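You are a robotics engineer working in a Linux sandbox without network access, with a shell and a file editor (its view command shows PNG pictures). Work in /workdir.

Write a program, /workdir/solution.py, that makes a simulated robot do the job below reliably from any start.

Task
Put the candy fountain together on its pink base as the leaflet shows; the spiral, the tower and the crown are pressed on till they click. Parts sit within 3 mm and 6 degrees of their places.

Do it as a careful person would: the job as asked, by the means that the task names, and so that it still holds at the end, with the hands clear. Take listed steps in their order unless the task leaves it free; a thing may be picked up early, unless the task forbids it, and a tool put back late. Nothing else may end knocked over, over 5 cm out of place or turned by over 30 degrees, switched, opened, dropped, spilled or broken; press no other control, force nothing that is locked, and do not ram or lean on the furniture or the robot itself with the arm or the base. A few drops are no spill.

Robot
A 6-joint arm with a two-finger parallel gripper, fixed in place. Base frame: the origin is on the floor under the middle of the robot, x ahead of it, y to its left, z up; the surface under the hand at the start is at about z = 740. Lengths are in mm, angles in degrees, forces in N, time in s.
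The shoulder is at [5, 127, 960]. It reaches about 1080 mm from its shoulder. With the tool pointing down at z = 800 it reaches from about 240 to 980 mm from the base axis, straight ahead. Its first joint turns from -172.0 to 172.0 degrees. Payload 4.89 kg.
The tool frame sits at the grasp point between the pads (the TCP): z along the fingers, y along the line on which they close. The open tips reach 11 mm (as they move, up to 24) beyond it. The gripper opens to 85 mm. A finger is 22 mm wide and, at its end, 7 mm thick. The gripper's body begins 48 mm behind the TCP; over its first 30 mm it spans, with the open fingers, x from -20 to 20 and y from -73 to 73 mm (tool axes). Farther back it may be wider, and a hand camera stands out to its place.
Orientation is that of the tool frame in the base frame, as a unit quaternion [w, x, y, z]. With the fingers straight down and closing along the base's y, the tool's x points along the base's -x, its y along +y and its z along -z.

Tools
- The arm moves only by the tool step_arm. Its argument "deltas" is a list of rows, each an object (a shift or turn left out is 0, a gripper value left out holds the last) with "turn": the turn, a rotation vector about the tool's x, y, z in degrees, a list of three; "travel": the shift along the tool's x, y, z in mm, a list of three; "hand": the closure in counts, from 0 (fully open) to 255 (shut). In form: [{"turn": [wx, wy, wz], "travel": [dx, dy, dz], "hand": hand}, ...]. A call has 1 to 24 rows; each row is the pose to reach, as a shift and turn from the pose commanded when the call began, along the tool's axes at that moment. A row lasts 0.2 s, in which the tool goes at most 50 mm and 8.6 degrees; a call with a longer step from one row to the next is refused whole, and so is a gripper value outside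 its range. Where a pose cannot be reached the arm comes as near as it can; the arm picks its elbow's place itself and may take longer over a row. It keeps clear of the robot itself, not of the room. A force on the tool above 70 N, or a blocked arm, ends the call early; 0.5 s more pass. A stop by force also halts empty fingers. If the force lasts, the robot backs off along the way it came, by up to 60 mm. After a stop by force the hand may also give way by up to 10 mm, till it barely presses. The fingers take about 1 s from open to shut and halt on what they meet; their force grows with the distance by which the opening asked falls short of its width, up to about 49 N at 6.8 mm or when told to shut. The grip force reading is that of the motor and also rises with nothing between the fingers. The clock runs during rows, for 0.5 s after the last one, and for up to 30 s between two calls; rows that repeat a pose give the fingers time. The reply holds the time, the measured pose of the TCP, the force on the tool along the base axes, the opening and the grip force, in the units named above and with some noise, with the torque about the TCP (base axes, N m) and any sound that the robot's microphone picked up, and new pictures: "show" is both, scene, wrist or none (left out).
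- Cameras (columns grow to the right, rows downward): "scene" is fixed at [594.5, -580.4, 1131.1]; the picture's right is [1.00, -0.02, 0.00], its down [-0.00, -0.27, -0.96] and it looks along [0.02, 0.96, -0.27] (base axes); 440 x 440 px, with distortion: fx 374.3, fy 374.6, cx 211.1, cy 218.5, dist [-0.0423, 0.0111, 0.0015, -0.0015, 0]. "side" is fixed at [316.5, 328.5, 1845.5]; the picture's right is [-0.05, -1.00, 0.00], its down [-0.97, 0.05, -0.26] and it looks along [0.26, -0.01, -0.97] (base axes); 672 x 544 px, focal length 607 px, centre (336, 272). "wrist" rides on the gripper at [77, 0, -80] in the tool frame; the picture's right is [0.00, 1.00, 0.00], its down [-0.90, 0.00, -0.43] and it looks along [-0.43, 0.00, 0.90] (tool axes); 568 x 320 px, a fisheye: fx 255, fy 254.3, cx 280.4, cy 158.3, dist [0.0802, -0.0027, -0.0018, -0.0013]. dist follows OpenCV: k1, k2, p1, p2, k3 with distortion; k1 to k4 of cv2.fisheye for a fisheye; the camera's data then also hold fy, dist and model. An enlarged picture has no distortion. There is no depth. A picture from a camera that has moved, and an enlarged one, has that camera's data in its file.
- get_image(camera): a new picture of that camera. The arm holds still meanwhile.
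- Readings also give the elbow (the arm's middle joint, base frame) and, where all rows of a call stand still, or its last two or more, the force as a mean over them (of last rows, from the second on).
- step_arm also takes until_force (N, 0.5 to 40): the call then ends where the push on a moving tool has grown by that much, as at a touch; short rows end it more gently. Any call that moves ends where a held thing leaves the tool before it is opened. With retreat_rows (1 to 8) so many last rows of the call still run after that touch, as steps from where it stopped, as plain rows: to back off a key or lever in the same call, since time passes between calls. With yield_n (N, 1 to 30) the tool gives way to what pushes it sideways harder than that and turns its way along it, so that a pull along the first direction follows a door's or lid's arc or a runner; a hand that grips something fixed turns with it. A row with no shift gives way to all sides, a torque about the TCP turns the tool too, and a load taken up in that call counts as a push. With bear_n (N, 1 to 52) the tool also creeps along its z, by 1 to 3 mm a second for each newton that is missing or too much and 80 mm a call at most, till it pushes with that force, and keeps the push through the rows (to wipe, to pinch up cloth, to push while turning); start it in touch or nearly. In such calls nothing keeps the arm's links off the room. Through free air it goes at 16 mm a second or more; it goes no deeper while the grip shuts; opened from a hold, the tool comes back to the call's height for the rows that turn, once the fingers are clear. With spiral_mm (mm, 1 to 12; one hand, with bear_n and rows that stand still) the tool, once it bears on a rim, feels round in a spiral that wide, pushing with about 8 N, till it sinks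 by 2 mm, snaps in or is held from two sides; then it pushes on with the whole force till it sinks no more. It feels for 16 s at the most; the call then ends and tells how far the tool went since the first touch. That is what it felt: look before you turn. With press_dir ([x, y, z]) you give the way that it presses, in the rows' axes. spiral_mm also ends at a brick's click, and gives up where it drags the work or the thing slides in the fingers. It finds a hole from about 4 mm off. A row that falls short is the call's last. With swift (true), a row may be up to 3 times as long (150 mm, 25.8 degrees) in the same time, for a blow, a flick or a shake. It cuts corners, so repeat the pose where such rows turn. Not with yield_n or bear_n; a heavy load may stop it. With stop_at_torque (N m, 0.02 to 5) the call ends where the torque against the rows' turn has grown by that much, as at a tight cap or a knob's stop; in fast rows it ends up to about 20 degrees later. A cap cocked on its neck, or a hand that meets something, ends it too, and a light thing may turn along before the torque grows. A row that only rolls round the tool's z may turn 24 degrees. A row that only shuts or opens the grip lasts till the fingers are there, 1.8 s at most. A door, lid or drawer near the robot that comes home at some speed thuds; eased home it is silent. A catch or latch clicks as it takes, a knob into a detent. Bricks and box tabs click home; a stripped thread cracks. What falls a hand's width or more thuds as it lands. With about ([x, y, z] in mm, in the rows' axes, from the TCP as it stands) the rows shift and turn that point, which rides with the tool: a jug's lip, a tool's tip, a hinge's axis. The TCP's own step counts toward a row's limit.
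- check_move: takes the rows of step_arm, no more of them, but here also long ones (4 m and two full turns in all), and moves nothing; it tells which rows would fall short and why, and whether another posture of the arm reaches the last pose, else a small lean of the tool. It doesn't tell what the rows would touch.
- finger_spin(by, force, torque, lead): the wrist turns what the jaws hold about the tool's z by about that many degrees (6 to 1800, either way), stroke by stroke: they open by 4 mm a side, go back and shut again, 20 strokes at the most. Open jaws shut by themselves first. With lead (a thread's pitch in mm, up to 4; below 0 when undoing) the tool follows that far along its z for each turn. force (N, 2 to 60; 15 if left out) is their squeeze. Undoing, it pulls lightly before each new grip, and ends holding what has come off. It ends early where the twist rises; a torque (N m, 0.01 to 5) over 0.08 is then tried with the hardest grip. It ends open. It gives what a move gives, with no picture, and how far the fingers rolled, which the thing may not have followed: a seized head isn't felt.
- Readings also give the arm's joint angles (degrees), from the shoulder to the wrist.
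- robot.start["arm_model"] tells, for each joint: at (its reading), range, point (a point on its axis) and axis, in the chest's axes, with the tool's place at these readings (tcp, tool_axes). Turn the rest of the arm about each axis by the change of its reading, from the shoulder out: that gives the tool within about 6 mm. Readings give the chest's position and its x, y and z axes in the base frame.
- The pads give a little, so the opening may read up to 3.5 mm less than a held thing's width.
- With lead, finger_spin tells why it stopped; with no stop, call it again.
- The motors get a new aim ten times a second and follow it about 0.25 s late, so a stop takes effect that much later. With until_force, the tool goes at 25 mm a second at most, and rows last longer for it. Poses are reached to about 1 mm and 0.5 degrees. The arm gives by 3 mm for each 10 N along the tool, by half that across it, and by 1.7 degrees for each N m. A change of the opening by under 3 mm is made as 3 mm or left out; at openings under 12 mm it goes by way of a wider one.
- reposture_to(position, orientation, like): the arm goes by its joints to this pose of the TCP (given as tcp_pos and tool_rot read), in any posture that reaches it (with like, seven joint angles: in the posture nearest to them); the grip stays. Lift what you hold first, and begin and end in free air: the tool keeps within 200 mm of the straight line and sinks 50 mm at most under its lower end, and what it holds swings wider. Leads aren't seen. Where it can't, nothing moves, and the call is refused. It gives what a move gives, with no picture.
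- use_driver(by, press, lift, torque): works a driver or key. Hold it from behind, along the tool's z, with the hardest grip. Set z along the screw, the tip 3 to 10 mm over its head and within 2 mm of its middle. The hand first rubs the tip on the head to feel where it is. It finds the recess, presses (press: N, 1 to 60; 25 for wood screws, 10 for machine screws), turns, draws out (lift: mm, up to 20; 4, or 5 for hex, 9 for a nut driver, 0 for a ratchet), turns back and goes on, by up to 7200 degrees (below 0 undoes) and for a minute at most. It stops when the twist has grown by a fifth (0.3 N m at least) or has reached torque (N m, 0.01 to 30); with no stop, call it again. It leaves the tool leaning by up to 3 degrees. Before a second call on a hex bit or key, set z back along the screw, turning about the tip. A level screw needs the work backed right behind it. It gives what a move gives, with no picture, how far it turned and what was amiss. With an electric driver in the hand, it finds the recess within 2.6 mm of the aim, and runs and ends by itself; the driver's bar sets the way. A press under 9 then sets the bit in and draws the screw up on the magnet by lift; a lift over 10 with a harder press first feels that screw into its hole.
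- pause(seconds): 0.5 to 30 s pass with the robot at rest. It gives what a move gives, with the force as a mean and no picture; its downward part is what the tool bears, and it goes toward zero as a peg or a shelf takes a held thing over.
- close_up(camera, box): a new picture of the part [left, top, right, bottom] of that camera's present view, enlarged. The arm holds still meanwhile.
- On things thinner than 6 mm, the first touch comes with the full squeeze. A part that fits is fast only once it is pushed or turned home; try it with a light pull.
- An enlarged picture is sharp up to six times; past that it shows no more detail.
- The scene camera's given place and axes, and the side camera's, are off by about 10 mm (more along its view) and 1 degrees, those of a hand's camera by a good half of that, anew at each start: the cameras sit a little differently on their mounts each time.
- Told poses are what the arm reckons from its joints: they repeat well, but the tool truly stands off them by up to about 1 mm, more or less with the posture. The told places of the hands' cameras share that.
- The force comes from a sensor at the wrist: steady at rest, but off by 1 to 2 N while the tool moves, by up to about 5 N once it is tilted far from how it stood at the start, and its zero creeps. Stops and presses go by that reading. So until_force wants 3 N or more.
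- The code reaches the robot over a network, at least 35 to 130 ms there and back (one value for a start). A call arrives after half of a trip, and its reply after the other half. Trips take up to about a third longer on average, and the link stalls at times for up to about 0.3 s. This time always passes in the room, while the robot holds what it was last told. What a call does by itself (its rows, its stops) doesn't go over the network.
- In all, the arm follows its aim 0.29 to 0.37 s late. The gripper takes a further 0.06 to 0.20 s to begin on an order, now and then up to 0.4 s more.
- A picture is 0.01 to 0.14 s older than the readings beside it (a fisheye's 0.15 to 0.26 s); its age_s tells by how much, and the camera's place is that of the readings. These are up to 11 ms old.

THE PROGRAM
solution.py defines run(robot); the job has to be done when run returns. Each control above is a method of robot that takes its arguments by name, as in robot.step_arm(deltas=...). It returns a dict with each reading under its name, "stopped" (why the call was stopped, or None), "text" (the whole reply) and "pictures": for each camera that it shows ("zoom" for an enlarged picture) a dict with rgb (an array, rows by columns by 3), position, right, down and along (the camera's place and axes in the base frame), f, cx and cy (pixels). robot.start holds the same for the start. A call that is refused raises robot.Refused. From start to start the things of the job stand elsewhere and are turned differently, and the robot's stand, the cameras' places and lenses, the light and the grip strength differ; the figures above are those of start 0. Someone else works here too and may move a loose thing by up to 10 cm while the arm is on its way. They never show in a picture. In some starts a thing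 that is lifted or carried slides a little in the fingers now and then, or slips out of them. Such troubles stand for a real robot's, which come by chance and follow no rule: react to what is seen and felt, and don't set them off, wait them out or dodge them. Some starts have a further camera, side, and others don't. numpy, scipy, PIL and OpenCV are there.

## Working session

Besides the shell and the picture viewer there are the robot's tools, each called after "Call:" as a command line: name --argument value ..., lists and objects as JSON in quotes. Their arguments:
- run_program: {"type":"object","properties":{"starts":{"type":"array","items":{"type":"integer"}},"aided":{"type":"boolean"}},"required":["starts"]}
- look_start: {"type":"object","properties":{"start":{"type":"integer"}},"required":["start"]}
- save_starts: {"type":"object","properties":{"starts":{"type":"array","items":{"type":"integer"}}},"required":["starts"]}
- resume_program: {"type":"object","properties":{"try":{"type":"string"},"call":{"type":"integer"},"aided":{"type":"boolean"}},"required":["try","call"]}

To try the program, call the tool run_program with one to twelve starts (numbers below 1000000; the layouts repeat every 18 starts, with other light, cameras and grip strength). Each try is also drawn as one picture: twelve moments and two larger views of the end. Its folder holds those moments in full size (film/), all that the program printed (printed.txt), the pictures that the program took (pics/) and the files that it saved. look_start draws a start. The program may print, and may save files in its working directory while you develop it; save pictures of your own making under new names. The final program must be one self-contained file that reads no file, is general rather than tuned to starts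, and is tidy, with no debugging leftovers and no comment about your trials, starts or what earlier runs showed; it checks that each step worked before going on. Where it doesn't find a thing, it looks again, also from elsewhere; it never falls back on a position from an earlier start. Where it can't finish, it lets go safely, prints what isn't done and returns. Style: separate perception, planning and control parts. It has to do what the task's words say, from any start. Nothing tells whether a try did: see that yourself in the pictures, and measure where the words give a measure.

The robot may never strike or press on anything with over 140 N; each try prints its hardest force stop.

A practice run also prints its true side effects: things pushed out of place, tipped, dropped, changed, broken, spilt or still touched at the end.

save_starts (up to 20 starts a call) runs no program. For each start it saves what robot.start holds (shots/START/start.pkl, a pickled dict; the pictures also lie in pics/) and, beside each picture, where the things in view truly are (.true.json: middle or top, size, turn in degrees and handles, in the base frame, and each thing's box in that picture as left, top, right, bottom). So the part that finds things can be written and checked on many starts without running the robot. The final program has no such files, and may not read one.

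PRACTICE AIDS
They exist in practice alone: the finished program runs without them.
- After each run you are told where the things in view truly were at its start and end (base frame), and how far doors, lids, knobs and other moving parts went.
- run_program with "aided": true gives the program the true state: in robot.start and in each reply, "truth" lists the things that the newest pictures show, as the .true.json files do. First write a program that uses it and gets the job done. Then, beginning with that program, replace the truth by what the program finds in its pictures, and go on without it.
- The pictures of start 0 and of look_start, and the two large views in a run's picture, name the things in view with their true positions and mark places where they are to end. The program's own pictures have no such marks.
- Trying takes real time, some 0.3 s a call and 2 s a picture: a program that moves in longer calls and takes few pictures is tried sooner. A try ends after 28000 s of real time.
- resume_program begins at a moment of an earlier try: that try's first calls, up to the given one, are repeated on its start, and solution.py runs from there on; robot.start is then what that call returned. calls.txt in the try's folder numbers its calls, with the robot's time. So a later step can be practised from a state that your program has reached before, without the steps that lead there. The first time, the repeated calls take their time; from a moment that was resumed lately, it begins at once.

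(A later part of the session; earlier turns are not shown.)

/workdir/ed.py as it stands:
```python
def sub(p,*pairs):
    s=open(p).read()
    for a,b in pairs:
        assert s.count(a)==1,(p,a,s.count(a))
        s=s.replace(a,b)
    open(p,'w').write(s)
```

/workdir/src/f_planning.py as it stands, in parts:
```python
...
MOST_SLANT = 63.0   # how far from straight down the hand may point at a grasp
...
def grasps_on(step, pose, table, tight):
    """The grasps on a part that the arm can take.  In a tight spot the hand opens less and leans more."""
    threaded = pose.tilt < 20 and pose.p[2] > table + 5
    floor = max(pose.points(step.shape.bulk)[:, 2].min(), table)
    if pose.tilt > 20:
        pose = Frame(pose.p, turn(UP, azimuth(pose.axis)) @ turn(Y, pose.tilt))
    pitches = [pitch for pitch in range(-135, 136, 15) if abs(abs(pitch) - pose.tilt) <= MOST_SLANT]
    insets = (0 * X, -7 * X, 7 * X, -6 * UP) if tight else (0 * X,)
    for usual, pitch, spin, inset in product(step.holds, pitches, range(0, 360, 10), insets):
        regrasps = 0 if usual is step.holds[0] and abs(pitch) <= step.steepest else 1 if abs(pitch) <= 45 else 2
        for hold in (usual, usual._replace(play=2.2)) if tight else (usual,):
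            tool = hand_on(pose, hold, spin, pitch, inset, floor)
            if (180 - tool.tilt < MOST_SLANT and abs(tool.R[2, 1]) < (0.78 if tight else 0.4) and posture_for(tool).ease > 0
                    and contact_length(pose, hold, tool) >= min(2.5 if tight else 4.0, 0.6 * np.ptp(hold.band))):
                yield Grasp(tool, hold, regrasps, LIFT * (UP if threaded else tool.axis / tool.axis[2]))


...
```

```bash
cd /workdir && cat src/h_job.py
```

```text
# ======================================================================================
# The job
# ======================================================================================

SHAPES = (BASE, BASIN, LARGE, MEDIUM, SMALL, TOWER, CROWN, SPIRAL, GUIDE, SEAL)     # as they are looked for
CALIBRATION_VIEWS = ((280, 65, 120), (270, 65, 70), (230, 80, 10), (380, 70, 30), (230, 55, 0), (250, 45, -35),
                     (270, 65, -70), (280, 65, -120))       # distance, elevation and yaw
ACTIONS = 16        # the most that is done for one step of the leaflet, with all that is tried again
HOVER = 12.0        # how far over the fountain's top a part is lined up


class Scout:
    """Finds the parts on the table and keeps the room up to date."""

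    def __init__(self, worker):
        self.worker, self.arm, self.room = worker, worker.arm, worker.room
        self.palette = self.map = self.places = None
        self.views = []         # those on the map while the survey lasts
        self.depth = 12.0       # how far the camera's place may be off along its view
        self.yaws = cycle((55, -55, 0))
        self.lost = {}          # where the parts that went missing were last known to be

    def survey(self):
        """Maps the table, calibrates the camera at the fountain's base and finds the parts."""
        if not self.map:
            self.look_round()
        self.look_over()
        self.search([BASE])
        if not self.locate(BASE):
            raise Setback("the base wasn't found")
        self.calibrate()
        self.search(SHAPES)
        self.search_anew(SHAPES)
        self.room.blocks = self.map.obstacles(self.room.parts)
        self.places = self.map.open_places(self.room.parts)

    def look_round(self):
        """Begins the map from where the hand starts."""
        start, views = self.arm.tool, []
        for yaw in (-65, 0, 65):
            self.worker.travel(Frame(start.p, tool_down(azimuth(outward(start.p)) + yaw)))
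            views.append(self.arm.wide_view())
        self.palette = Palette(views)
        self.map = TableMap(self.palette)
        self.add_to_map(views)

    def look_over(self, yaw=0.0):
        """Adds views from high over the table to the map."""
        cells = self.map.cells[self.map.outline()]
        middle = azimuth(outward(cells[np.linalg.norm(cells - ARM_AXIS, axis=1) < 1000].mean(axis=0)))
        for side in (25, 0, -25):
            with suppress(Setback):
                self.worker.face(ARM_AXIS * [1, 1, 0] + 760 * heading(middle + side) + self.room.table * UP, 520, 65, yaw)
                self.add_to_map([self.arm.wide_view()])

    def add_to_map(self, views):
        """Adds views to the map.  The obstacles follow it only while the survey lasts."""
        for view in views:
            self.map.add(view)
        if self.places is None:
            self.views += views
            self.room.top, self.room.blocks = self.map.top(), self.map.obstacles(self.room.parts)

    def calibrate(self):
        """Measures the camera's mount and the table's height at the base, and draws the map anew."""
        base, views = Frame(self.room.parts[BASE].p, np.eye(3)), []
        for outlook in CALIBRATION_VIEWS:
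            with suppress(Setback):
                self.worker.face(base.at(60), *outlook)
                views.append(self.arm.view_of(base.at(60), 85))
        mount, base, misses = calibrate(views, BASE, base)
        if len(misses) < 6 or np.median(misses) > 0.6:
            raise Setback("the views of the base don't agree")
        self.arm.mount, self.room.table, self.depth = mount, base.p[2], 0.0
        self.room.parts[BASE] = base.spun(knob_spin(views, base))
        views, self.views, self.map = self.views, [], TableMap(self.palette)
        for view in views:
            view.remount(mount)
        self.add_to_map(views)

    def missing(self, shapes):
        return [shape for shape in shapes if shape not in self.room.parts]

    def search(self, shapes, yaw=0.0, usual_only=True):
        """Looks closely at what the map can't account for, till these parts are found."""
        visited = []
        while (missing := self.missing(shapes)) and len(visited) < 6 + 2 * len(shapes):
            place = self.map.next_blob(self.room.parts, visited, min(shape.radius for shape in missing) ** 2)
            if place is None:
                return
            visited.append(place)
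            self.scan(place, missing, yaw, usual_only)

    def search_anew(self, shapes):
        """Searches the table afresh and from another side for those of some parts that are missing."""
        if self.missing(shapes):
            yaw = next(self.yaws)
            self.map.forget()
            self.look_over(yaw / 2)
            self.search(self.missing(shapes), yaw, usual_only=False)

    def scan(self, place, shapes, yaw, usual_only=False):
        """Looks for some parts round a place on the table, if the arm can get a view of it."""
        place = place * [1, 1, 0] + self.room.table * UP
        try:
            self.worker.face(place, 300, 65, yaw)
        except Setback:
            return
        view = self.arm.view_of(place + 15 * UP, 150)
        self.add_to_map([view])
        masks = self.palette.masks(view)
        for shape in shapes:
            fit = spot(view, masks, shape, ways_to_rest(shape, usual_only), place, self.depth, self.others(shape))
            if fit:
                self.confirm(shape, righted(shape, fit.pose), 2.0)

    def others(self, shape):
        return self.room.without(shape, *[PEG] * (shape is SPIRAL))

    def confirm(self, shape, guess, reach):
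        """Fits a part on the table in a picture from where the hand is.  Tells whether it is about as guessed."""
        view = self.worker.view_of_part(shape, guess, reach + 8.0)
        fit = fit_resting(view, shape, guess, reach, self.depth, self.others(shape))
        if not stands_there(view, self.palette.masks(view), shape, fit, self.others(shape)):
            return False
        self.room.parts[shape] = fit.pose if fit.pose.tilt < 20 else at_rest(shape, fit.pose, self.room.table)
        if shape is SPIRAL and fit.pose.tilt < 20 and fit.pose.p[2] > self.room.table + 3:
            self.room.parts[PEG] = Frame(fit.pose.p * [1, 1, 0] + self.room.table * UP, np.eye(3))
        return True

    def in_sight(self, shape):
        """Whether a part rests on the table, and the other parts leave the camera a view of it."""
        pose = self.room.parts[shape]
        points, eye = pose.points(shape.bulk), self.arm.tool.points(self.arm.camera.p)
        resting = np.abs(at_rest(shape, pose, self.room.table).points(shape.bulk) - points).max() < 5
        return resting and all(other.hides(pose.local(points), pose.local(eye)).mean() < 0.3
                   for other, pose in self.others(shape).items())

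    def still_there(self, shape):
        return self.confirm(shape, at_rest(shape, self.room.parts[shape], self.room.table), 6.0)

    def locate(self, shape):
        """Finds a part on the table: where it was last, round there, or anywhere.  Tells whether it did."""
        if shape in self.room.parts:
            place = self.room.parts[shape].at(shape.height / 2)
            self.worker.face(place, 210 + 1.2 * shape.size)
            if not self.still_there(shape):
                self.lost[shape] = self.room.parts.pop(shape).at(shape.height / 2)
            for yaw in (0, 80, -80):
                if shape not in self.room.parts:
                    self.scan(place, [shape], yaw)
        self.search_anew([shape])
        return shape in self.room.parts

    def search_round(self, shape, middle, stack):
        """Looks from three sides for a part that lies anyhow round a point.  Tells whether it is there."""
        views = []
        for elevation, yaw in ((60, -100), (80, 0), (60, 100)):
            self.worker.face(middle, 300 + shape.size, elevation, yaw)
            views.append(self.arm.view_of(middle, 100 + 1.5 * shape.size))
        foot = middle * [1, 1, 0] + self.room.table * UP
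        fit = spot_fallen(views, [self.palette.masks(view) for view in views], shape, foot, stack, self.room.parts)
        if fit and fit.match > LIKELY:
            self.room.parts[shape] = righted(shape, fit.pose)
        return shape in self.room.parts

    def search_where_lost(self, shape):
        return shape in self.lost and self.search_round(shape, self.lost[shape], {})

    def find_pins(self):
        """Sees, from where the hand is, how the basin is turned."""
        pose = self.room.parts[BASIN]
        self.room.parts[BASIN] = pose.spun(pin_spin(self.arm.view_of(pose.at(10), 45), pose))


class Fountain:
    """What is built so far: where it stands, and how the next part sits on it."""

    def __init__(self, worker, scout):
        self.worker, self.arm, self.room, self.scout = worker, worker.arm, worker.room, scout
        self.built = [BASE]

    @property
    def top(self):
        """The height of its highest point."""
        return max(self.room.parts[shape].at(shape.height)[2] for shape in self.built)

    def seat(self, step):
        """The pose of a part once it is home."""
        foot = [*self.room.parts[step.host].p[:2], self.room.parts[BASE].p[2] + step.seat]
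        return Frame(np.array(foot), np.eye(3))

    def under(self, point):
        """Whether a point is over the fountain."""
        return level_distance(point, self.room.parts[BASE].p) < BASIN.radius and point[2] > self.room.table + 45

    def bears(self, shape):
        """Whether a part was on the fountain when last seen."""
        return shape in self.room.parts and self.under(self.room.parts[shape].at(shape.height / 2))

    def add(self, step):
        """Counts a part that is home as built.  Only the basin has play enough to sit off its host's axis."""
        pose = self.room.parts[step.shape]
        foot = pose.p if step.shape is BASIN else self.seat(step).p
        self.room.parts[step.shape] = Frame(foot, swing(pose.axis, UP) @ pose.R)
        self.built.append(step.shape)
        if step.shape is BASIN:
            self.scout.find_pins()

    def refit(self, reach):
        """Fits the fountain in a picture from where the hand is.  Tells whether it shows as expected."""
        group = {shape: self.room.parts[shape] for shape in self.built}
        others = self.room.without(*self.built)
        if self.worker.load:
            others[self.worker.load.shape] = self.worker.held
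        middle = self.room.parts[BASE].at(0.3 * (self.top - self.room.table) + 55)
        group, match, count = fit_group(self.arm.view_of(middle, 95 + reach), group, others, reach)
        if match > LIKELY and count > 40:
            self.room.parts.update(group)
        return match > LIKELY or count <= 40

    def look_at(self, step):
        """Faces a step's seat, and makes sure where the fountain stands."""
        self.worker.face(self.seat(step).at(step.shape.height / 2), 200 + step.shape.size, 55)
        if not (self.refit(4.0) or self.refit(110.0)):
            raise Setback("the fountain doesn't show as it should")

    def inspect(self, step):
        """Looks where on the fountain's axis a step's part is.  Tells whether it is there."""
        self.look_at(step)
        shape, seat, others = step.shape, self.seat(step), self.room.without(step.shape)
        view = self.worker.view_of_part(shape, seat, 12.0)
        fit = fit_seated(view, shape, seat, others)
        off_axis = level_distance(fit.pose.at(shape.height / 2), seat.p) > 1.8
        if fit.match < SURE or off_axis:
            highest = self.top - seat.p[2] + 3
            view = self.worker.view_of_part(shape, seat.shifted(highest / 2 * UP), 8 + highest / 2)
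            threaded = fit_threaded(view, shape, seat, highest, others)
            fit = threaded if off_axis or threaded.match > fit.match + 0.05 else fit
        colour = colour_share(view, self.scout.palette.masks(view), shape, fit.pose, others)[0]
        there = fit.match > LIKELY and colour > 0.5
        if there:
            self.room.parts[shape] = fit.pose
        return there

    def search(self, shape):
        """Looks for a part that has fallen on or against the fountain.  Tells whether it is there."""
        stack = {part: self.room.parts[part] for part in self.built}
        return self.scout.search_round(shape, stack[BASE].at(0.3 * (self.top - self.room.table) + 30), stack)


class Assembly:
    """Works through the leaflet's steps."""

    def __init__(self, robot):
        self.worker = Worker(robot)
        self.arm, self.room = self.worker.arm, self.worker.room
        self.scout = Scout(self.worker)
        self.fountain = Fountain(self.worker, self.scout)
        self.pressed = set()        # the parts that have clicked, or have had the hardest press
        self.failed = []            # the tool's poses at which the present part couldn't be taken

    def take(self, step):
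        """Takes a part up.  Tells whether it can go on the fountain as it is held."""
        if step.shape is BASIN:
            self.scout.find_pins()
        shape, pose = step.shape, self.room.parts[step.shape]
        grasp = plan_grasp(self.room, step, pose, self.failed)
        self.failed.append(grasp.tool)
        self.arm.set_opening(grasp.hold.width + 2 * grasp.hold.play)
        self.worker.travel(approach_to(grasp.tool))
        if self.scout.in_sight(shape):
            if not self.scout.still_there(shape):
                raise Setback("it is no longer where it was")
            grasp = carried_along(grasp, pose, self.room.parts[shape])
        self.pressed.discard(shape)
        self.worker.grip(shape, grasp)
        self.failed.clear()
        self.rise_clear()
        return grasp.regrasps == 0

    def rise_clear(self):
        """Where the hand is over the fountain, raises it and its load above the top."""
        arm, load = self.arm, self.worker.load
        if self.fountain.under(arm.tool.p):
            foot = self.worker.held.points(load.shape.bulk)[:, 2].min() if load else arm.tool.p[2] - 40
            arm.go([arm.tool.shifted(max(self.fountain.top + HOVER - foot, 0) * UP)], 8.0)

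    def bring_over(self, step):
        """Carries the load low to the fountain's side, and from there up over it."""
        arm, worker, seat = self.arm, self.worker, self.fountain.seat(step)
        rise = self.fountain.top + HOVER - seat.p[2]
        goal = Frame(seat.p, swing(worker.held.axis, UP) @ worker.held.R) @ worker.load.grip.inverse
        goal = best_turn(self.room, goal, seat.p, rise, arm.tool, arm.opening, self.fountain.built).shifted(rise * UP)
        if not self.fountain.under(worker.held.p):
            worker.travel(staging(self.room, arm.tool, goal, arm.opening, worker.load))
        worker.travel(goal)

    def line_up(self, step):
        """Looks at the load and the fountain, and rights the load.  Gives the tool's pose that has it home."""
        arm, worker, throat = self.arm, self.worker, step.shape.throat
        if not worker.check_grip():
            raise Setback("it doesn't show in the fingers as it should")
        if not self.fountain.refit(4.0):
            raise Setback("the fountain isn't where it was")
        if worker.held.tilt > 0.8:
            arm.go([arm.tool.turned(swing(worker.held.axis, UP), worker.held.at(throat)).shifted(2.0 * UP)], 4.0)
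        return arm.tool.shifted(self.fountain.seat(step).at(throat) - worker.held.at(throat))

    def thread(self, step):
        """Lowers the load on the fountain as far as it goes without force."""
        arm = self.arm
        for search in (0, 0, 3, 5):
            goal, unloaded = self.line_up(step), arm.force[2]
            stages = [(arm.tool.p[2] - goal.p[2] - 4.0, 2.0), (step.tight + 5.0, 4.0), (step.tight - 5.0, 1.25),
                      (step.deepest, 2.5)]
            arm.feel([(goal.shifted(height * UP), stride) for height, stride in stages if height <= stages[0][0]], NUDGE)
            if search and arm.tool.p[2] - goal.p[2] > step.let_go:
                arm.bear_down(NUDGE, spiral_mm=search)
                arm.relax(unloaded)
            if arm.tool.p[2] - goal.p[2] <= step.let_go:
                return
            arm.go([arm.tool.shifted(10.0 * UP)], 4.0)
        raise Setback("it doesn't go down on the fountain")

    def put_on(self, step):
        """Puts the load on the fountain, pushes it as far as the grip allows and lets it go."""
        arm = self.arm
        self.bring_over(step)
        unloaded, clicks = arm.force[2], arm.clicks
        self.thread(step)
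        if step.push and arm.clicks == clicks and angle_between(self.worker.load.grip.axis, -UP) < 10:
            arm.bear_down(step.push)
        if arm.clicks > clicks:
            self.pressed.add(step.shape)
        arm.relax(unloaded)
        self.worker.let_go(step.holds[0].play)
        self.draw_up(approach_to(arm.tool))

    def draw_up(self, back):
        """Draws the hand back to a pose and up over the fountain."""
        top = max(pose.at(shape.height)[2] for shape, pose in self.room.parts.items() if self.fountain.under(pose.p))
        self.arm.go([back, back.shifted(max(top + 50 - back.p[2], 0) * UP)], 12.0)

    def press_home(self, step):
        """Presses a part down with the fingertips, harder and harder till it is home."""
        arm, pose, press = self.arm, self.room.parts[step.shape], step.press
        spot_on, reach = pose.at(press.height), tip_reach(press.opening)
        seated = self.fountain.seat(step).p[2] + press.height + reach
        rise = max(self.fountain.top - spot_on[2], 0) + 20
        tool = best_turn(self.room, Frame(spot_on + reach * UP + press.offset * Y, tool_down(0)), spot_on, rise,
                         arm.tool, press.opening, [*self.fountain.built, step.shape])
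        arm.set_opening(press.opening)
        self.worker.travel(tool.shifted(rise * UP))
        tool, clicks = Frame(tool.p, arm.tool.R), arm.clicks
        arm.feel([(tool.shifted((rise - 5.0) * UP), 4.0), (tool.shifted(6.0 * UP), 4.0), (tool.shifted(-4.0 * UP), 1.5)])
        if arm.tool.p[2] > tool.p[2] + 4.0:
            raise Setback("the fingertips met something on their way to it")
        for force in (16, 26, 36, 46, 52):
            arm.bear_down(force)
            if arm.clicks > clicks or arm.tool.p[2] < seated + (-3.0 if step.clicks else 0.8):
                break
        if arm.tool.p[2] < seated - 3.0:
            raise Setback("the fingertips missed it")
        self.pressed.add(step.shape)
        self.room.parts[step.shape] = pose.shifted(min(arm.tool.p[2] - tool.p[2], 0) * UP)
        with suppress(Slip):        # fingertips that leave a part are told as having lost it
            self.draw_up(arm.tool)

    def advance(self, step):
        """Looks where a step's part is and does what is next for it."""
        shape, fountain = step.shape, self.fountain
        if self.worker.load:
            self.worker.set_down(step, self.scout.places)
        if (shape not in self.room.parts or fountain.bears(shape)) and fountain.inspect(step):
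            pose, seat = self.room.parts[shape], fountain.seat(step)
            centred = level_distance(pose.at(shape.height / 2), seat.p) < 2.5 and pose.tilt < 5
            if centred and abs(pose.p[2] - seat.p[2]) < 2 and (shape in self.pressed or not step.clicks):
                return fountain.add(step)
            if centred and step.press and pose.p[2] - seat.p[2] < step.let_go + 2:
                return self.press_home(step)
        elif not (self.scout.locate(shape) or fountain.search(shape) or self.scout.search_where_lost(shape)):
            raise Setback("it wasn't found")
        if self.take(step):
            self.put_on(step)

    def recover(self, step, setback):
        """Gets the hand free after a setback, and makes sure where the fountain stands."""
        worker, fountain, shape = self.worker, self.fountain, step.shape
        if worker.load and isinstance(setback, Slip) and not worker.still_holds():
            worker.let_go(5.0)
            if not fountain.bears(shape):
                self.room.parts[shape] = at_rest(shape, self.room.parts[shape], self.room.table)
        self.rise_clear()
        if worker.load:
            worker.set_down(step, self.scout.places)
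            fountain.look_at(step)

    def prepare(self):
        """Surveys the table.  Tells whether that worked."""
        for _ in range(3):
            try:
                self.scout.survey()
                return True
            except Setback as setback:
                print(f"Survey: {setback}.")
        return False

    def do(self, step):
        """Carries out a step of the leaflet.  Tells whether its part is home."""
        setback = None
        for _ in range(ACTIONS):
            try:
                if setback:
                    self.recover(step, setback)
                setback = None
                self.advance(step)
            except Setback as error:
                print(f"{step.shape.name.capitalize()}: {error}.")
                setback = error
            if step.shape in self.fountain.built:
                return True
        self.give_up(step, setback)
        return False

    def give_up(self, step, setback):
        """Leaves the hand empty and clear."""
        with suppress(Setback):
            self.recover(step, setback)
        if self.worker.load:
            with suppress(Setback):
                start = self.arm.tool
                self.arm.feel([(start.shifted((self.room.table - start.p[2]) * UP), 2.5)])
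                self.worker.let_go(7.0)
                self.arm.go([start.shifted(LIFT * UP)], 10.0)


def run(robot):
    assembly = Assembly(robot)
    left = list(STEPS)
    if assembly.prepare():
        while left and assembly.do(left[0]):
            del left[0]
    if left:
        print("Not done, and not on the fountain:", ", ".join(step.shape.name for step in left))
    else:
        print("The fountain is put together.")
```

```bash
cd /workdir && cat src/d_finding.py
```

```text
# ======================================================================================
# Perception: the table and what stands on it
# ======================================================================================

SURE = 0.58     # the share of a part's edges that must show for it to count as found
LIKELY = 0.42   # the same where more speaks for it than its edges
SAFETY = 8.0    # how much obstacles are grown for the map's errors
NO_SHIFT = np.zeros((1, 3))


def tints(rgb):
    """Colour apart from brightness: the logarithms of red and of blue over green."""
    levels = np.log(rgb + 8.0)
    return levels[..., [0, 2]] - levels[..., 1:2]


class Palette:
    """Tells the colours of the things from that of the wooden table, in the light that there is."""

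    def __init__(self, views):
        rgb = np.vstack([view.rgb[::3, ::3].reshape(-1, 3) for view in views])
        rgb = rgb[(rgb.min(axis=1) > 25) & (rgb.max(axis=1) < 245)]
        tint = tints(rgb)
        warmth = tint @ [1.0, -1.0]
        warm = warmth > np.percentile(warmth, [10, 92]).mean()
        self.wood, self.grey = np.median(tint[warm], axis=0), np.median(tint[~warm], axis=0)
        self.level = float(np.median(rgb[warm]))

    def masks(self, view):
        """For each colour, where a view has it."""
        tint, span = tints(view.rgb) - self.wood, self.grey - self.wood
        greyness = tint @ span / (span @ span)
        redness = tint @ [span[1], -span[0]] / (span @ span)
        wood = (greyness < 0.5) & (redness < 0.35)
        brightness = view.rgb.mean(axis=2)
        level = np.median(brightness[wood]) if wood.mean() > 0.1 else self.level
        masks = {"wood": wood, "red": (redness > 0.5) & (greyness < 0), "pale": ~wood & (brightness > 0.7 * level),
                 "metal": ~wood & (brightness > 0.5 * level), "black": (greyness > 0.3) & (brightness < level)}
        return {colour: mask.astype(np.float32) for colour, mask in masks.items()}


class Block(namedtuple("Block", "normals offsets")):
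    """A convex obstacle: what lies behind all of its faces."""

    def distance(self, points):
        return (points @ self.normals.T - self.offsets).max(axis=1)

    def cut_back(self, points):
        """The block with a face moved in, as little as it takes to leave some points outside."""
        if self.distance(points).min() > 0:
            return self
        depths = self.offsets - (points @ self.normals.T).min(axis=0)
        return Block(self.normals, self.offsets - np.where(depths == depths.min(), depths, 0.0))


def block_round(middle, reach):
    normals = np.vstack([np.eye(3), -np.eye(3)])
    return Block(normals, normals @ middle + reach)


def sides_of(cells, tolerance):
    """The sides of the convex outline of some points: their middles, outward normals and lengths."""
    hull = cv2.convexHull(cells[:, :2].astype(np.float32))
    rough = cv2.approxPolyDP(hull, tolerance, True)
    corners = (rough if len(rough) > 2 else cv2.boxPoints(cv2.minAreaRect(hull))).reshape(-1, 2).astype(float)
    corners = np.column_stack([corners, np.full(len(corners), cells[0, 2])])
    runs = np.roll(corners, -1, axis=0) - corners
    middles, normals = corners + runs / 2, unit(np.cross(runs, UP))
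    normals *= np.sign(((middles - corners.mean(axis=0)) * normals).sum(axis=1, keepdims=True))
    return middles, normals, np.linalg.norm(runs, axis=1)


class TableMap:
    """A grid on the table's plane that notes where the bare wood was seen."""
    CELL, EXTENT = 5.0, 1400.0

    def __init__(self, palette):
        self.palette = palette
        steps = around(self.EXTENT, self.CELL)
        self.cells = (lattice(steps, steps, [TABLE_HEIGHT]) + ARM_AXIS * [1, 1, 0]).reshape(len(steps), -1, 3)
        self.blur = np.full(self.cells.shape[:2], np.inf)       # of the sharpest view of each cell
        self.eyes = np.zeros(self.cells.shape)                  # where that view was taken from
        self.covered = np.zeros(self.blur.shape, bool)          # that view showed something else than wood
        self.bare = np.zeros(self.blur.shape, bool)             # some view showed wood

    def forget(self):
        """Lets new views count over all earlier ones."""
        self.blur[np.isfinite(self.blur)] = 12.0
        self.covered[:] = False

    def add(self, view):
        rays = self.cells - view.eye
        blur = (rays ** 2).sum(axis=2) / np.abs(rays[..., 2]) / view.picture["f"]
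        seen = blur < 12.0
        seen[seen] = view.shows(self.cells[seen])
        if not seen.any():
            return
        wood = np.zeros(seen.shape, bool)
        wood[seen] = view.read(self.palette.masks(view)["wood"], self.cells[seen][:, None])[:, 0] > 0.5
        sharper = seen & (blur < self.blur)
        self.blur[sharper], self.eyes[sharper], self.covered[sharper] = blur[sharper], view.eye, ~wood[sharper]
        self.bare |= wood

    def outline(self):
        """The cells of the table's top, with all that stands on it."""
        labels, _ = ndimage.label(ndimage.binary_opening(self.bare, iterations=3))
        wood = labels == np.bincount(labels[labels > 0]).argmax()
        top = np.zeros(wood.shape, np.uint8)
        cv2.fillConvexPoly(top, cv2.convexHull(cv2.findNonZero(wood.astype(np.uint8))), 1)
        return top > 0

    def patches(self, mask, smallest):
        """Each connected patch of a mask that has at least this area."""
        labels, count = ndimage.label(mask)
        areas = np.bincount(labels.ravel()) * self.CELL ** 2
        return [labels == k for k in range(1, count + 1) if areas[k] >= smallest]

    def top(self):
        """The table's outline, as a block without a top or a bottom."""
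        middles, normals, _ = sides_of(self.cells[self.outline()], 25.0)
        return Block(normals, (normals * middles).sum(axis=1))

    def walls(self):
        """A wall is taken to stand at each long side of the table that faces away from the robot."""
        seen, walls = self.cells[np.isfinite(self.blur)], []
        for middle, normal, length in zip(*sides_of(self.cells[self.outline()], 25.0)):
            beyond = (seen - middle) @ np.array([normal, np.cross(normal, UP)]).T
            ends_there = (np.abs(beyond - [35, 0]) < [15, length / 2]).all(axis=1).sum() * self.CELL ** 2 > 9 * length
            if length > 300 and normal @ (middle - ARM_AXIS) > 100 and ends_there:
                walls.append(Block(-normal[None], np.array([SAFETY - normal @ middle])))
        return walls

    def apart_from(self, parts, margin):
        """The cells within the table's outline that are not under or close by these parts."""
        free = ndimage.binary_erosion(self.outline(), iterations=3)
        for shape, pose in parts.items():
            near = free & (np.linalg.norm(self.cells - pose.at(shape.height / 2), axis=2) < 2 * shape.size + margin)
            shadow = cv2.convexHull(pose.points(shape.bulk)[:, :2].astype(np.float32))
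            free[near] = [cv2.pointPolygonTest(shadow, cell[:2].tolist(), True) < -margin for cell in self.cells[near]]
        return free

    def clutter(self, parts):
        """Blocks for what else stands on the table.  The largest is the leaflet, which is tall and leans back."""
        hidden = self.apart_from(parts, 12.0) & ~self.bare & np.isfinite(self.blur)
        patches = [self.cells[patch] for patch in self.patches(ndimage.binary_opening(hidden, iterations=3), 3000)]
        blocks = []
        for cells in patches:
            middles, normals, lengths = sides_of(cells, 12.0)
            height = 0.4 * self.CELL * np.sqrt(len(cells))
            if len(cells) == max(map(len, patches)) and len(cells) * self.CELL ** 2 > 35000:
                front = np.argmax(lengths * -(normals @ outward(cells.mean(axis=0))))
                height, normals[front] = 275.0, unit(normals[front] + 0.48 * UP)
            offsets = np.r_[(normals * middles).sum(axis=1) + SAFETY, TABLE_HEIGHT + height]
            blocks.append(Block(np.vstack([normals, UP]), offsets))
        return blocks

    def obstacles(self, parts):
        return self.walls() + self.clutter(parts)

    def next_blob(self, parts, visited, smallest):
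        """The place, not yet looked at closely, where a missing part of at least this area most likely stands."""
        open_cells = self.apart_from(parts, 15.0) & self.covered
        open_cells &= np.linalg.norm((self.cells - ARM_AXIS)[..., :2], axis=2) < 1150
        behind = np.zeros(open_cells.shape, bool)
        for shape, pose in parts.items():
            behind[open_cells] |= shape.hides(pose.local(self.cells[open_cells]), pose.local(self.eyes[open_cells]))
        open_cells &= ~ndimage.binary_dilation(behind, iterations=3)
        top, places = self.top(), []
        for patch in self.patches(open_cells, smallest):
            cells = self.cells[patch]
            unlikely = np.ptp(cells, axis=0).max() > 260 or top.distance(cells).min() > -40
            for place in visited:
                cells = cells[np.linalg.norm(cells - place, axis=1) > 90]
            if len(cells) * self.CELL ** 2 >= smallest:
                nearest = cells[np.linalg.norm(cells - ARM_AXIS, axis=1).argmin()]
                middle = cells[np.linalg.norm(cells - nearest, axis=1) < (90 if unlikely else 180)].mean(axis=0)
                place = cells[np.linalg.norm(cells - middle, axis=1).argmin()]
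                places.append((level_distance(place, ARM_AXIS) + 600 * unlikely, place))
        return min(places, key=lambda entry: entry[0])[1] if places else None

    def open_places(self, parts):
        """Places on a coarse grid where the table is bare, but for these parts, and its edge is not near."""
        inside = ndimage.binary_erosion(self.outline(), iterations=14)
        unknown = ndimage.binary_dilation(self.apart_from(parts, 12.0) & ~self.bare, iterations=8)
        return self.cells[::6, ::6][(inside & ~unknown)[::6, ::6]]


def colour_share(view, masks, shape, pose, others, shifts=NO_SHIFT):
    """For each shift, the share of a part's visible surface that has the part's colour in a view."""
    points, normals = pose.points(shape.skin[0]), shape.skin[1] @ pose.R.T
    sight = unit(view.eye - points)
    facing = (normals * sight).sum(axis=1)
    mirrored = 2 * facing * normals[:, 2] - sight[:, 2]
    keep = (facing > 0.3) & (mirrored > (0.2 if shape.colour == "metal" else -1.0))     # metal may mirror the wood
    keep[keep] = unhidden(view, points[keep], {**others, shape: pose})
    if keep.sum() < 3:
        return np.zeros(len(shifts))
    return view.read(masks[shape.colour], points[keep][::keep.sum() // 32 + 1] + shifts[:, None]).mean(axis=1)


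def wood_share(view, masks, shape, pose, others, shifts=NO_SHIFT):
    """For each shift, the share of bare wood in what shows just outside a part's outline."""
    points = pose.points(shape.bulk)
    corners = points[cv2.convexHull(view.project(points).astype(np.float32), returnPoints=False)[:, 0]]
    runs = np.roll(corners, -1, axis=0) - corners
    outs = np.cross(runs, unit(corners - view.eye))
    ends = np.r_[0.0, np.cumsum(np.linalg.norm(outs, axis=1))]
    shares, sides = np.modf(np.interp(np.linspace(0, ends[-1], 40, endpoint=False), ends, np.arange(len(ends))))
    sides = sides.astype(int)
    halo = corners[sides] + shares[:, None] * runs[sides] + 4.0 * unit(outs[sides])
    behind = view.eye + (halo - view.eye) * (TABLE_HEIGHT - view.eye[2]) / (halo[:, 2:] - view.eye[2])
    halo = halo[unhidden(view, behind, others)]
    if len(halo) < 8:
        return np.zeros(len(shifts))
    return view.read(masks["wood"], halo + shifts[:, None]).mean(axis=1)


def stands_there(view, masks, shape, fit, others):
    """Whether a fit on the table is the part: the less its edges show, the better its outline has to agree."""
    colour, wood = (share(view, masks, shape, fit.pose, others)[0] for share in (colour_share, wood_share))
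    if fit.match > SURE:
        return fit.count > 25 and colour > 0.65 and wood > 0.35
    return fit.match > LIKELY and fit.count > 25 and colour > 0.8 and wood > 0.7


def spot(view, masks, shape, rests, place, depth, others):
    """Looks for a part that rests, in one of some ways, near a place on the table, whose depth is in some doubt."""
    step = 2.0 if shape.size > 25 else 1.5
    shifts = lattice(around(110.0, step), around(110.0, step), [0.0])
    for other, pose in others.items():
        shifts = shifts[other.distance(pose.local(place + shifts + 5 * UP)) > 0.5 * shape.radius]
    ranked = []
    for rest in rests:
        for yaw in range(0, 360, 10) if 5 < rest.tilt < 175 else [0]:
            guess = Frame(place, turn(UP, yaw)) @ rest
            colour = colour_share(view, masks, shape, guess, {}, shifts)
            likely, colour = shifts[colour > 0.6], colour[colour > 0.6]
            if len(likely):
                outline = colour + wood_share(view, masks, shape, guess, {}, likely)
                likely = likely[outline > outline.max() - 0.2]
                score, shift = best_shift(view, {shape: guess}, {}, likely, step)
                ranked.append((score + outline.max(), guess.shifted(shift)))
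    fits = []
    for score, guess in sorted(ranked, key=lambda entry: -entry[0])[:4]:
        if score > 1.25:
            fit = fit_resting(view, shape, guess, 8.0 if shape.height > 100 else 3.0, depth, others)
            if stands_there(view, masks, shape, fit, others):
                fits.append(fit)
    return max(fits, key=lambda fit: fit.match, default=None)


def fit_resting(view, shape, guess, reach, depth, others):
    """Fits a part that rests about as guessed: within a reach across the line of sight and a depth along it."""
    middle, lying = guess.at(shape.height / 2), 5 < guess.tilt < 175
    guesses = [guess.spun(spin).turned(turn(UP, yaw), middle)
               for spin in shape.spins for yaw in ((-5, 0, 5) if lying else (0,))]
    slack = np.array([5.0, 5.0, 0.4 * depth + 0.6, 0.7, 0.7, 8.0])
    return best_fit(view, shape, guesses, sight_shifts(view, middle, reach, depth, 1.0), 1.0, others, slack)


def ways_to_rest(shape, usual_only):
    """How a part is looked for on the table: as it is laid out, or in any way in which it can rest."""
    on_peg = [shape.rests[0].shifted(PEG_TOP * UP)] if shape is SPIRAL else []
    usual = on_peg or [shape.rests[1 if shape is TOWER else 0]]
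    return usual if usual_only else on_peg + shape.rests


def at_rest(shape, pose, table):
    """The pose in which a part that is about so truly rests on the table."""
    height = pose.at(shape.height / 2)[2] - table
    rest = min(ways_to_rest(shape, False),
               key=lambda rest: abs(rest.tilt - pose.tilt) + 0.5 * abs(rest.at(shape.height / 2)[2] - height))
    rest = Frame(pose.at(shape.height / 2) * [1, 1, 0] + table * UP, turn(UP, azimuth(pose.axis))) @ rest
    return Frame(rest.p, swing(pose.axis, rest.axis) @ pose.R)


def righted(shape, pose):
    """The seal is the same either way up, so its top is taken to be the face that looks up or toward the robot."""
    if shape is SEAL and pose.axis @ (UP - 0.3 * outward(pose.p)) < 0:
        return pose.turned(turn(pose.R[:, 0], 180), pose.at(shape.height / 2))
    return pose


def fit_held(view, shape, grip, others):
    """Fits a part in the fingers, which may have slid between the pads."""
    tool = view.tool
    pose, pads = tool @ grip, tool.at(tip_reach(view.opening) - 4.0)
    kept = best_fit(view, shape, [pose], NO_SHIFT, 0.7, others, np.array([1, 0.5, 1, 0.5, 1, 3.0]), tool.R)
    guesses = [pose.turned(turn(tool.R[:, 1], angle), pads) for angle in around(15.0, 3.0)]
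    shifts = lattice(around(5.0, 1.0), [0.0], around(8.0, 1.0)) @ tool.R.T
    slid = best_fit(view, shape, guesses, shifts, 1.0, others, np.array([2, 0.5, 2, 0.5, 3, 3.0]), tool.R)
    return slid if slid.match > kept.match + 0.06 and slid.count > 40 else kept


def fit_group(view, group, others, reach):
    """Fits upright parts that stand on one another and may have been shifted together within a reach."""
    step = 1.0 if reach < 20 else 2.0
    _, shift = best_shift(view, group, others, lattice(around(reach, step), around(reach, step), [0.0]), step)
    group = {shape: pose.shifted(shift) for shape, pose in group.items()}
    return refine([view], group, others, np.array([3, 3, 0.4, 0.01, 0.01, 0.01]), 1.5 * step + 0.5)


def fit_seated(view, shape, seat, others):
    """Fits a part at its seat's height.  A part that sits higher shows off the axis."""
    return best_fit(view, shape, [seat.spun(spin) for spin in shape.spins], lattice([-1, 0, 1], [-1, 0, 1], [0]), 1.0,
                    others, np.array([1, 1, 0.01, 1.5, 1.5, 8.0]))


def fit_threaded(view, shape, seat, highest, others):
    """Fits a part that is threaded on the fountain up to some height over its seat, and maybe cocked."""
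    leans = [np.eye(3)] + [turn(heading(way), lean) for way in range(0, 360, 45) for lean in (5, 10, 16)]
    guesses = [seat.spun(spin).turned(lean, seat.at(shape.height / 2))
               for spin in shape.spins[::2] for lean in (leans[:9] if shape.height > 100 else leans)]
    shifts = lattice(around(4.5, 1.5), around(4.5, 1.5), np.arange(0.0, highest, 1.5))
    return best_fit(view, shape, guesses, shifts, 1.5, others, np.array([2, 2, 2, 4, 4, 15.0]))


def perches(shape, stack, table, step):
    """How a part may lie on or against a stack of upright parts: tilts toward x, each with places for its weight.

    The places count from the stack's axis, and the rest follow by turning round it.  Without a stack, the part
    touches the table and may lean on anything.
    """
    skyline, reach = np.full(300, table), BASIN.radius + shape.size
    for other, pose in stack.items():
        for start, end in zip(other.envelope, np.roll(other.envelope, -1, axis=0)):
            radii, heights = np.linspace(start, end, 100).T
            np.maximum.at(skyline, np.round(radii).astype(int), pose.p[2] + heights)
    places = lattice(around(reach, step), around(reach, step))
    places = places[np.linalg.norm(places, axis=1) < reach]
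    points = revolved(shape.envelope, min(shape.size / 6, 5.0), 0.0)[0] - shape.balance * UP
    tilts, levels = np.arange(0, 181, 6 if shape.size > 50 else 10), []
    for tilt in tilts:
        x, y, z = turn(Y, tilt) @ points.T
        levels.append((skyline[np.hypot(places[:, :1] + x, places[:, 1:] + y).round().astype(int)] - z).max(axis=1))
    steady = np.array(levels) < ndimage.minimum_filter1d(levels, 3, axis=0) + (0.3 if stack else np.inf)
    return [(tilt, np.column_stack([places, level])[keep]) for tilt, level, keep in zip(tilts, levels, steady)
            if keep.any()]


def spot_fallen(views, masks, shape, foot, stack, others):
    """Looks, in views from several sides, for a part that lies anyhow round a place on the table or a stack there."""
    step, ranked = (3.0 if shape.size > 25 else 2.0), []
    for tilt, places in perches(shape, stack, foot[2], step):
        typical = Frame(places.mean(axis=0), turn(Y, tilt)) @ Frame(-shape.balance * UP, np.eye(3))
        for yaw in range(0, 360, 6 if shape.size > 50 else 12) if 0 < tilt < 180 else [0]:
            site = Frame(foot * [1, 1, 0], turn(UP, yaw))
            guess, shifts = site @ typical, (places - places.mean(axis=0)) @ site.R.T
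            for view, mask in zip(views, masks):
                shifts = shifts[colour_share(view, mask, shape, guess, {}, shifts) > 0.4] if len(shifts) else shifts
            for spin in shape.spins[::3] if len(shifts) else ():
                scores = sum(shift_scores(view, {shape: guess.spun(spin)}, {}, shifts, step) for view in views)
                ranked.append((scores.max(), guess.spun(spin).shifted(shifts[scores.argmax()])))
    fits = []
    for _, guess in sorted(ranked, key=lambda entry: -entry[0])[:30]:
        group, match, count = refine(views, {shape: guess}, others, np.array([5, 5, 5, 10, 10, 10.0]), 2 * step)
        fits.append(Fit(group[shape], match, count))
    return max((fit for fit in fits if fit.count > 60), key=lambda fit: fit.match, default=None)
```

```bash
cd /workdir && cat t24.py summ.py; ls runs | tail -30
```

```text
from dev import *
import re
old={'basin':[0,180]}
for s in (TOWER,CROWN,GUIDE): print(s.name,[(round(r.tilt),r.p.round(1).tolist()) for r in s.rests])
for run,part,shape in (('030_start244','basin',BASIN),('030_start246','large tier',LARGE),('030_start249','large tier',LARGE),('030_start241','seal',SEAL)):
    L=open(f'runs/{run}/log.txt').read(); k=L.index('DROPPED '+part); i=int(re.findall(r'v(\d+) fallen',L[k:])[1])
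    V=[loadview(run,i+j) for j in range(3)]; pal=Palette([loadview(run,j) for j in (1,2,3)]); r=roomof(V[0]); b=r.parts[BASE]
    stack={s:p for s,p in r.parts.items() if level_distance(p.p,b.p)<5}
    t=time.time(); f=spot_fallen(V,[pal.masks(v) for v in V],shape,b.p,stack,r.parts); tr=[t for n,t in V[2].d['truth'].items() if part in n and 'base' not in n][0]
    print(run,'%.2f'%f.match,f.count,f.pose.at(shape.height/2)-tr['centre'],round(f.pose.tilt),tr['tilt'],'%.0fs'%(time.time()-t))
    step=[s for s in STEPS if s.shape is shape][0]; r.parts[shape]=righted(shape,f.pose)
    try: g=plan_grasp(r,step,r.parts[shape],[]); print('   ',g.hold,g.regrasps,180-g.tool.tilt)
    except Setback as e: print(e)
v=loadview('030_start245',119); r=roomof(v); places=lattice(range(400,800,30),range(0,500,30),[740])
for step in STEPS[4:]:
  for xy in ((649,358),(820,200)):
    r2=copy(r); r2.parts={s:p for s,p in r.parts.items() if s not in(step.shape,MEDIUM,SMALL,CROWN)}
    pose=Frame(np.r_[xy,740.],np.eye(3))@step.shape.rests[-1]
    for n in range(3):
        t=time.time()
        try:
            g=plan_grasp(r2,step,pose,[]); load=Load(step.shape,g.tool.inverse@pose,g.hold.width)
            print(step.shape.name,'tilt',round(pose.tilt),'w',g.hold.width,'re',g.regrasps,'slant',round(180-g.tool.tilt),posture_for(g.tool).angles.round(),end=' ')
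            if g.regrasps==0: print(); break
            p=plan_set_down(r2,places,step,g.tool,g.hold.width,load); goal=p@load.grip.inverse
            print('-> tilt',round(p.tilt),'slant',round(180-goal.tilt),posture_for(goal).angles.round(),'low %.1f'%r2.clearance(goal,g.hold.width).low,'%.0fs'%(time.time()-t))
            pose=at_rest(step.shape,p,740.)
        except Setback as e: print(step.shape.name,e); break
"""python3 summ.py prefix [-v] : snaps, threading, setbacks of each run"""
import sys,glob,re
for d in sorted(glob.glob(f'runs/{sys.argv[1]}*')):
    L=open(d+'/log.txt').read().split('\n'); step=None; snaps=[]; goals={}; sb=[]; thuds=[]; forces={}
    for i,l in enumerate(L):
        m=re.search(r'\] do (.*)',l)
        if m: step=m[1].split()[0]
        m=re.search(r"'bear_n': ([\d.]+)",l)
        if m: forces[step]=m[1]
        if 'heard' in l:
            h=re.search(r'heard: ([^|]*)',l)[1]
            (thuds if 'thud' in h else snaps).append(f"{step}:{h}@{m[1] if m else '-'}")
        if ' goal ' in l: goals[step]=goals.get(step,0)+1
        if 'SETBACK' in l: sb.append(f"{i}:{step}:{l.split('SETBACK in ')[1][:42]}")
        if 'Traceback' in l: sb.append('CRASH')
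    print(d[5:],' '.join(snaps),thuds or '',{k:v for k,v in goals.items() if v>1} or '',L[-2][12:] if len(L)>1 else '')
    for s in sb: print('     ',s)
022_start215
023_start185
024_start205
024_start207
024_start208
024_start209
024_start210
024_start213
024_start214
024_start216
025_start209
026_start209
027_start209
028_start209
029_start234
029_start241
029_start243
029_start244
029_start245
029_start246
029_start249
029_start250
030_start234
030_start241
030_start243
030_start244
030_start245
030_start246
030_start249
030_start250
```

```bash
cd /workdir && cat > /tmp/e.py <<'E'
from ed import sub
sub('src/f_planning.py',
('''    pitches = [pitch for pitch in range(-135, 136, 15) if abs(abs(pitch) - pose.tilt) <= MOST_SLANT]
''','''    most = 120 if any(hold.aside for hold in step.holds) else 135       # a tier has to be tipped far to right it
    pitches = [pitch for pitch in range(-most, most + 1, 15) if abs(abs(pitch) - pose.tilt) <= MOST_SLANT]
'''))
E
PYTHONPATH=. python3 /tmp/e.py && sed -i '4,11d' t24.py && head -5 t24.py && python3 t24.py
```

```text
from dev import *
import re
old={'basin':[0,180]}
    try: g=plan_grasp(r,step,r.parts[shape],[]); print('   ',g.hold,g.regrasps,180-g.tool.tilt)
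    except Setback as e: print(e)  File "/workdir/t24.py", line 4
    try: g=plan_grasp(r,step,r.parts[shape],[]); print('   ',g.hold,g.regrasps,180-g.tool.tilt)
IndentationError: unexpected indent
```

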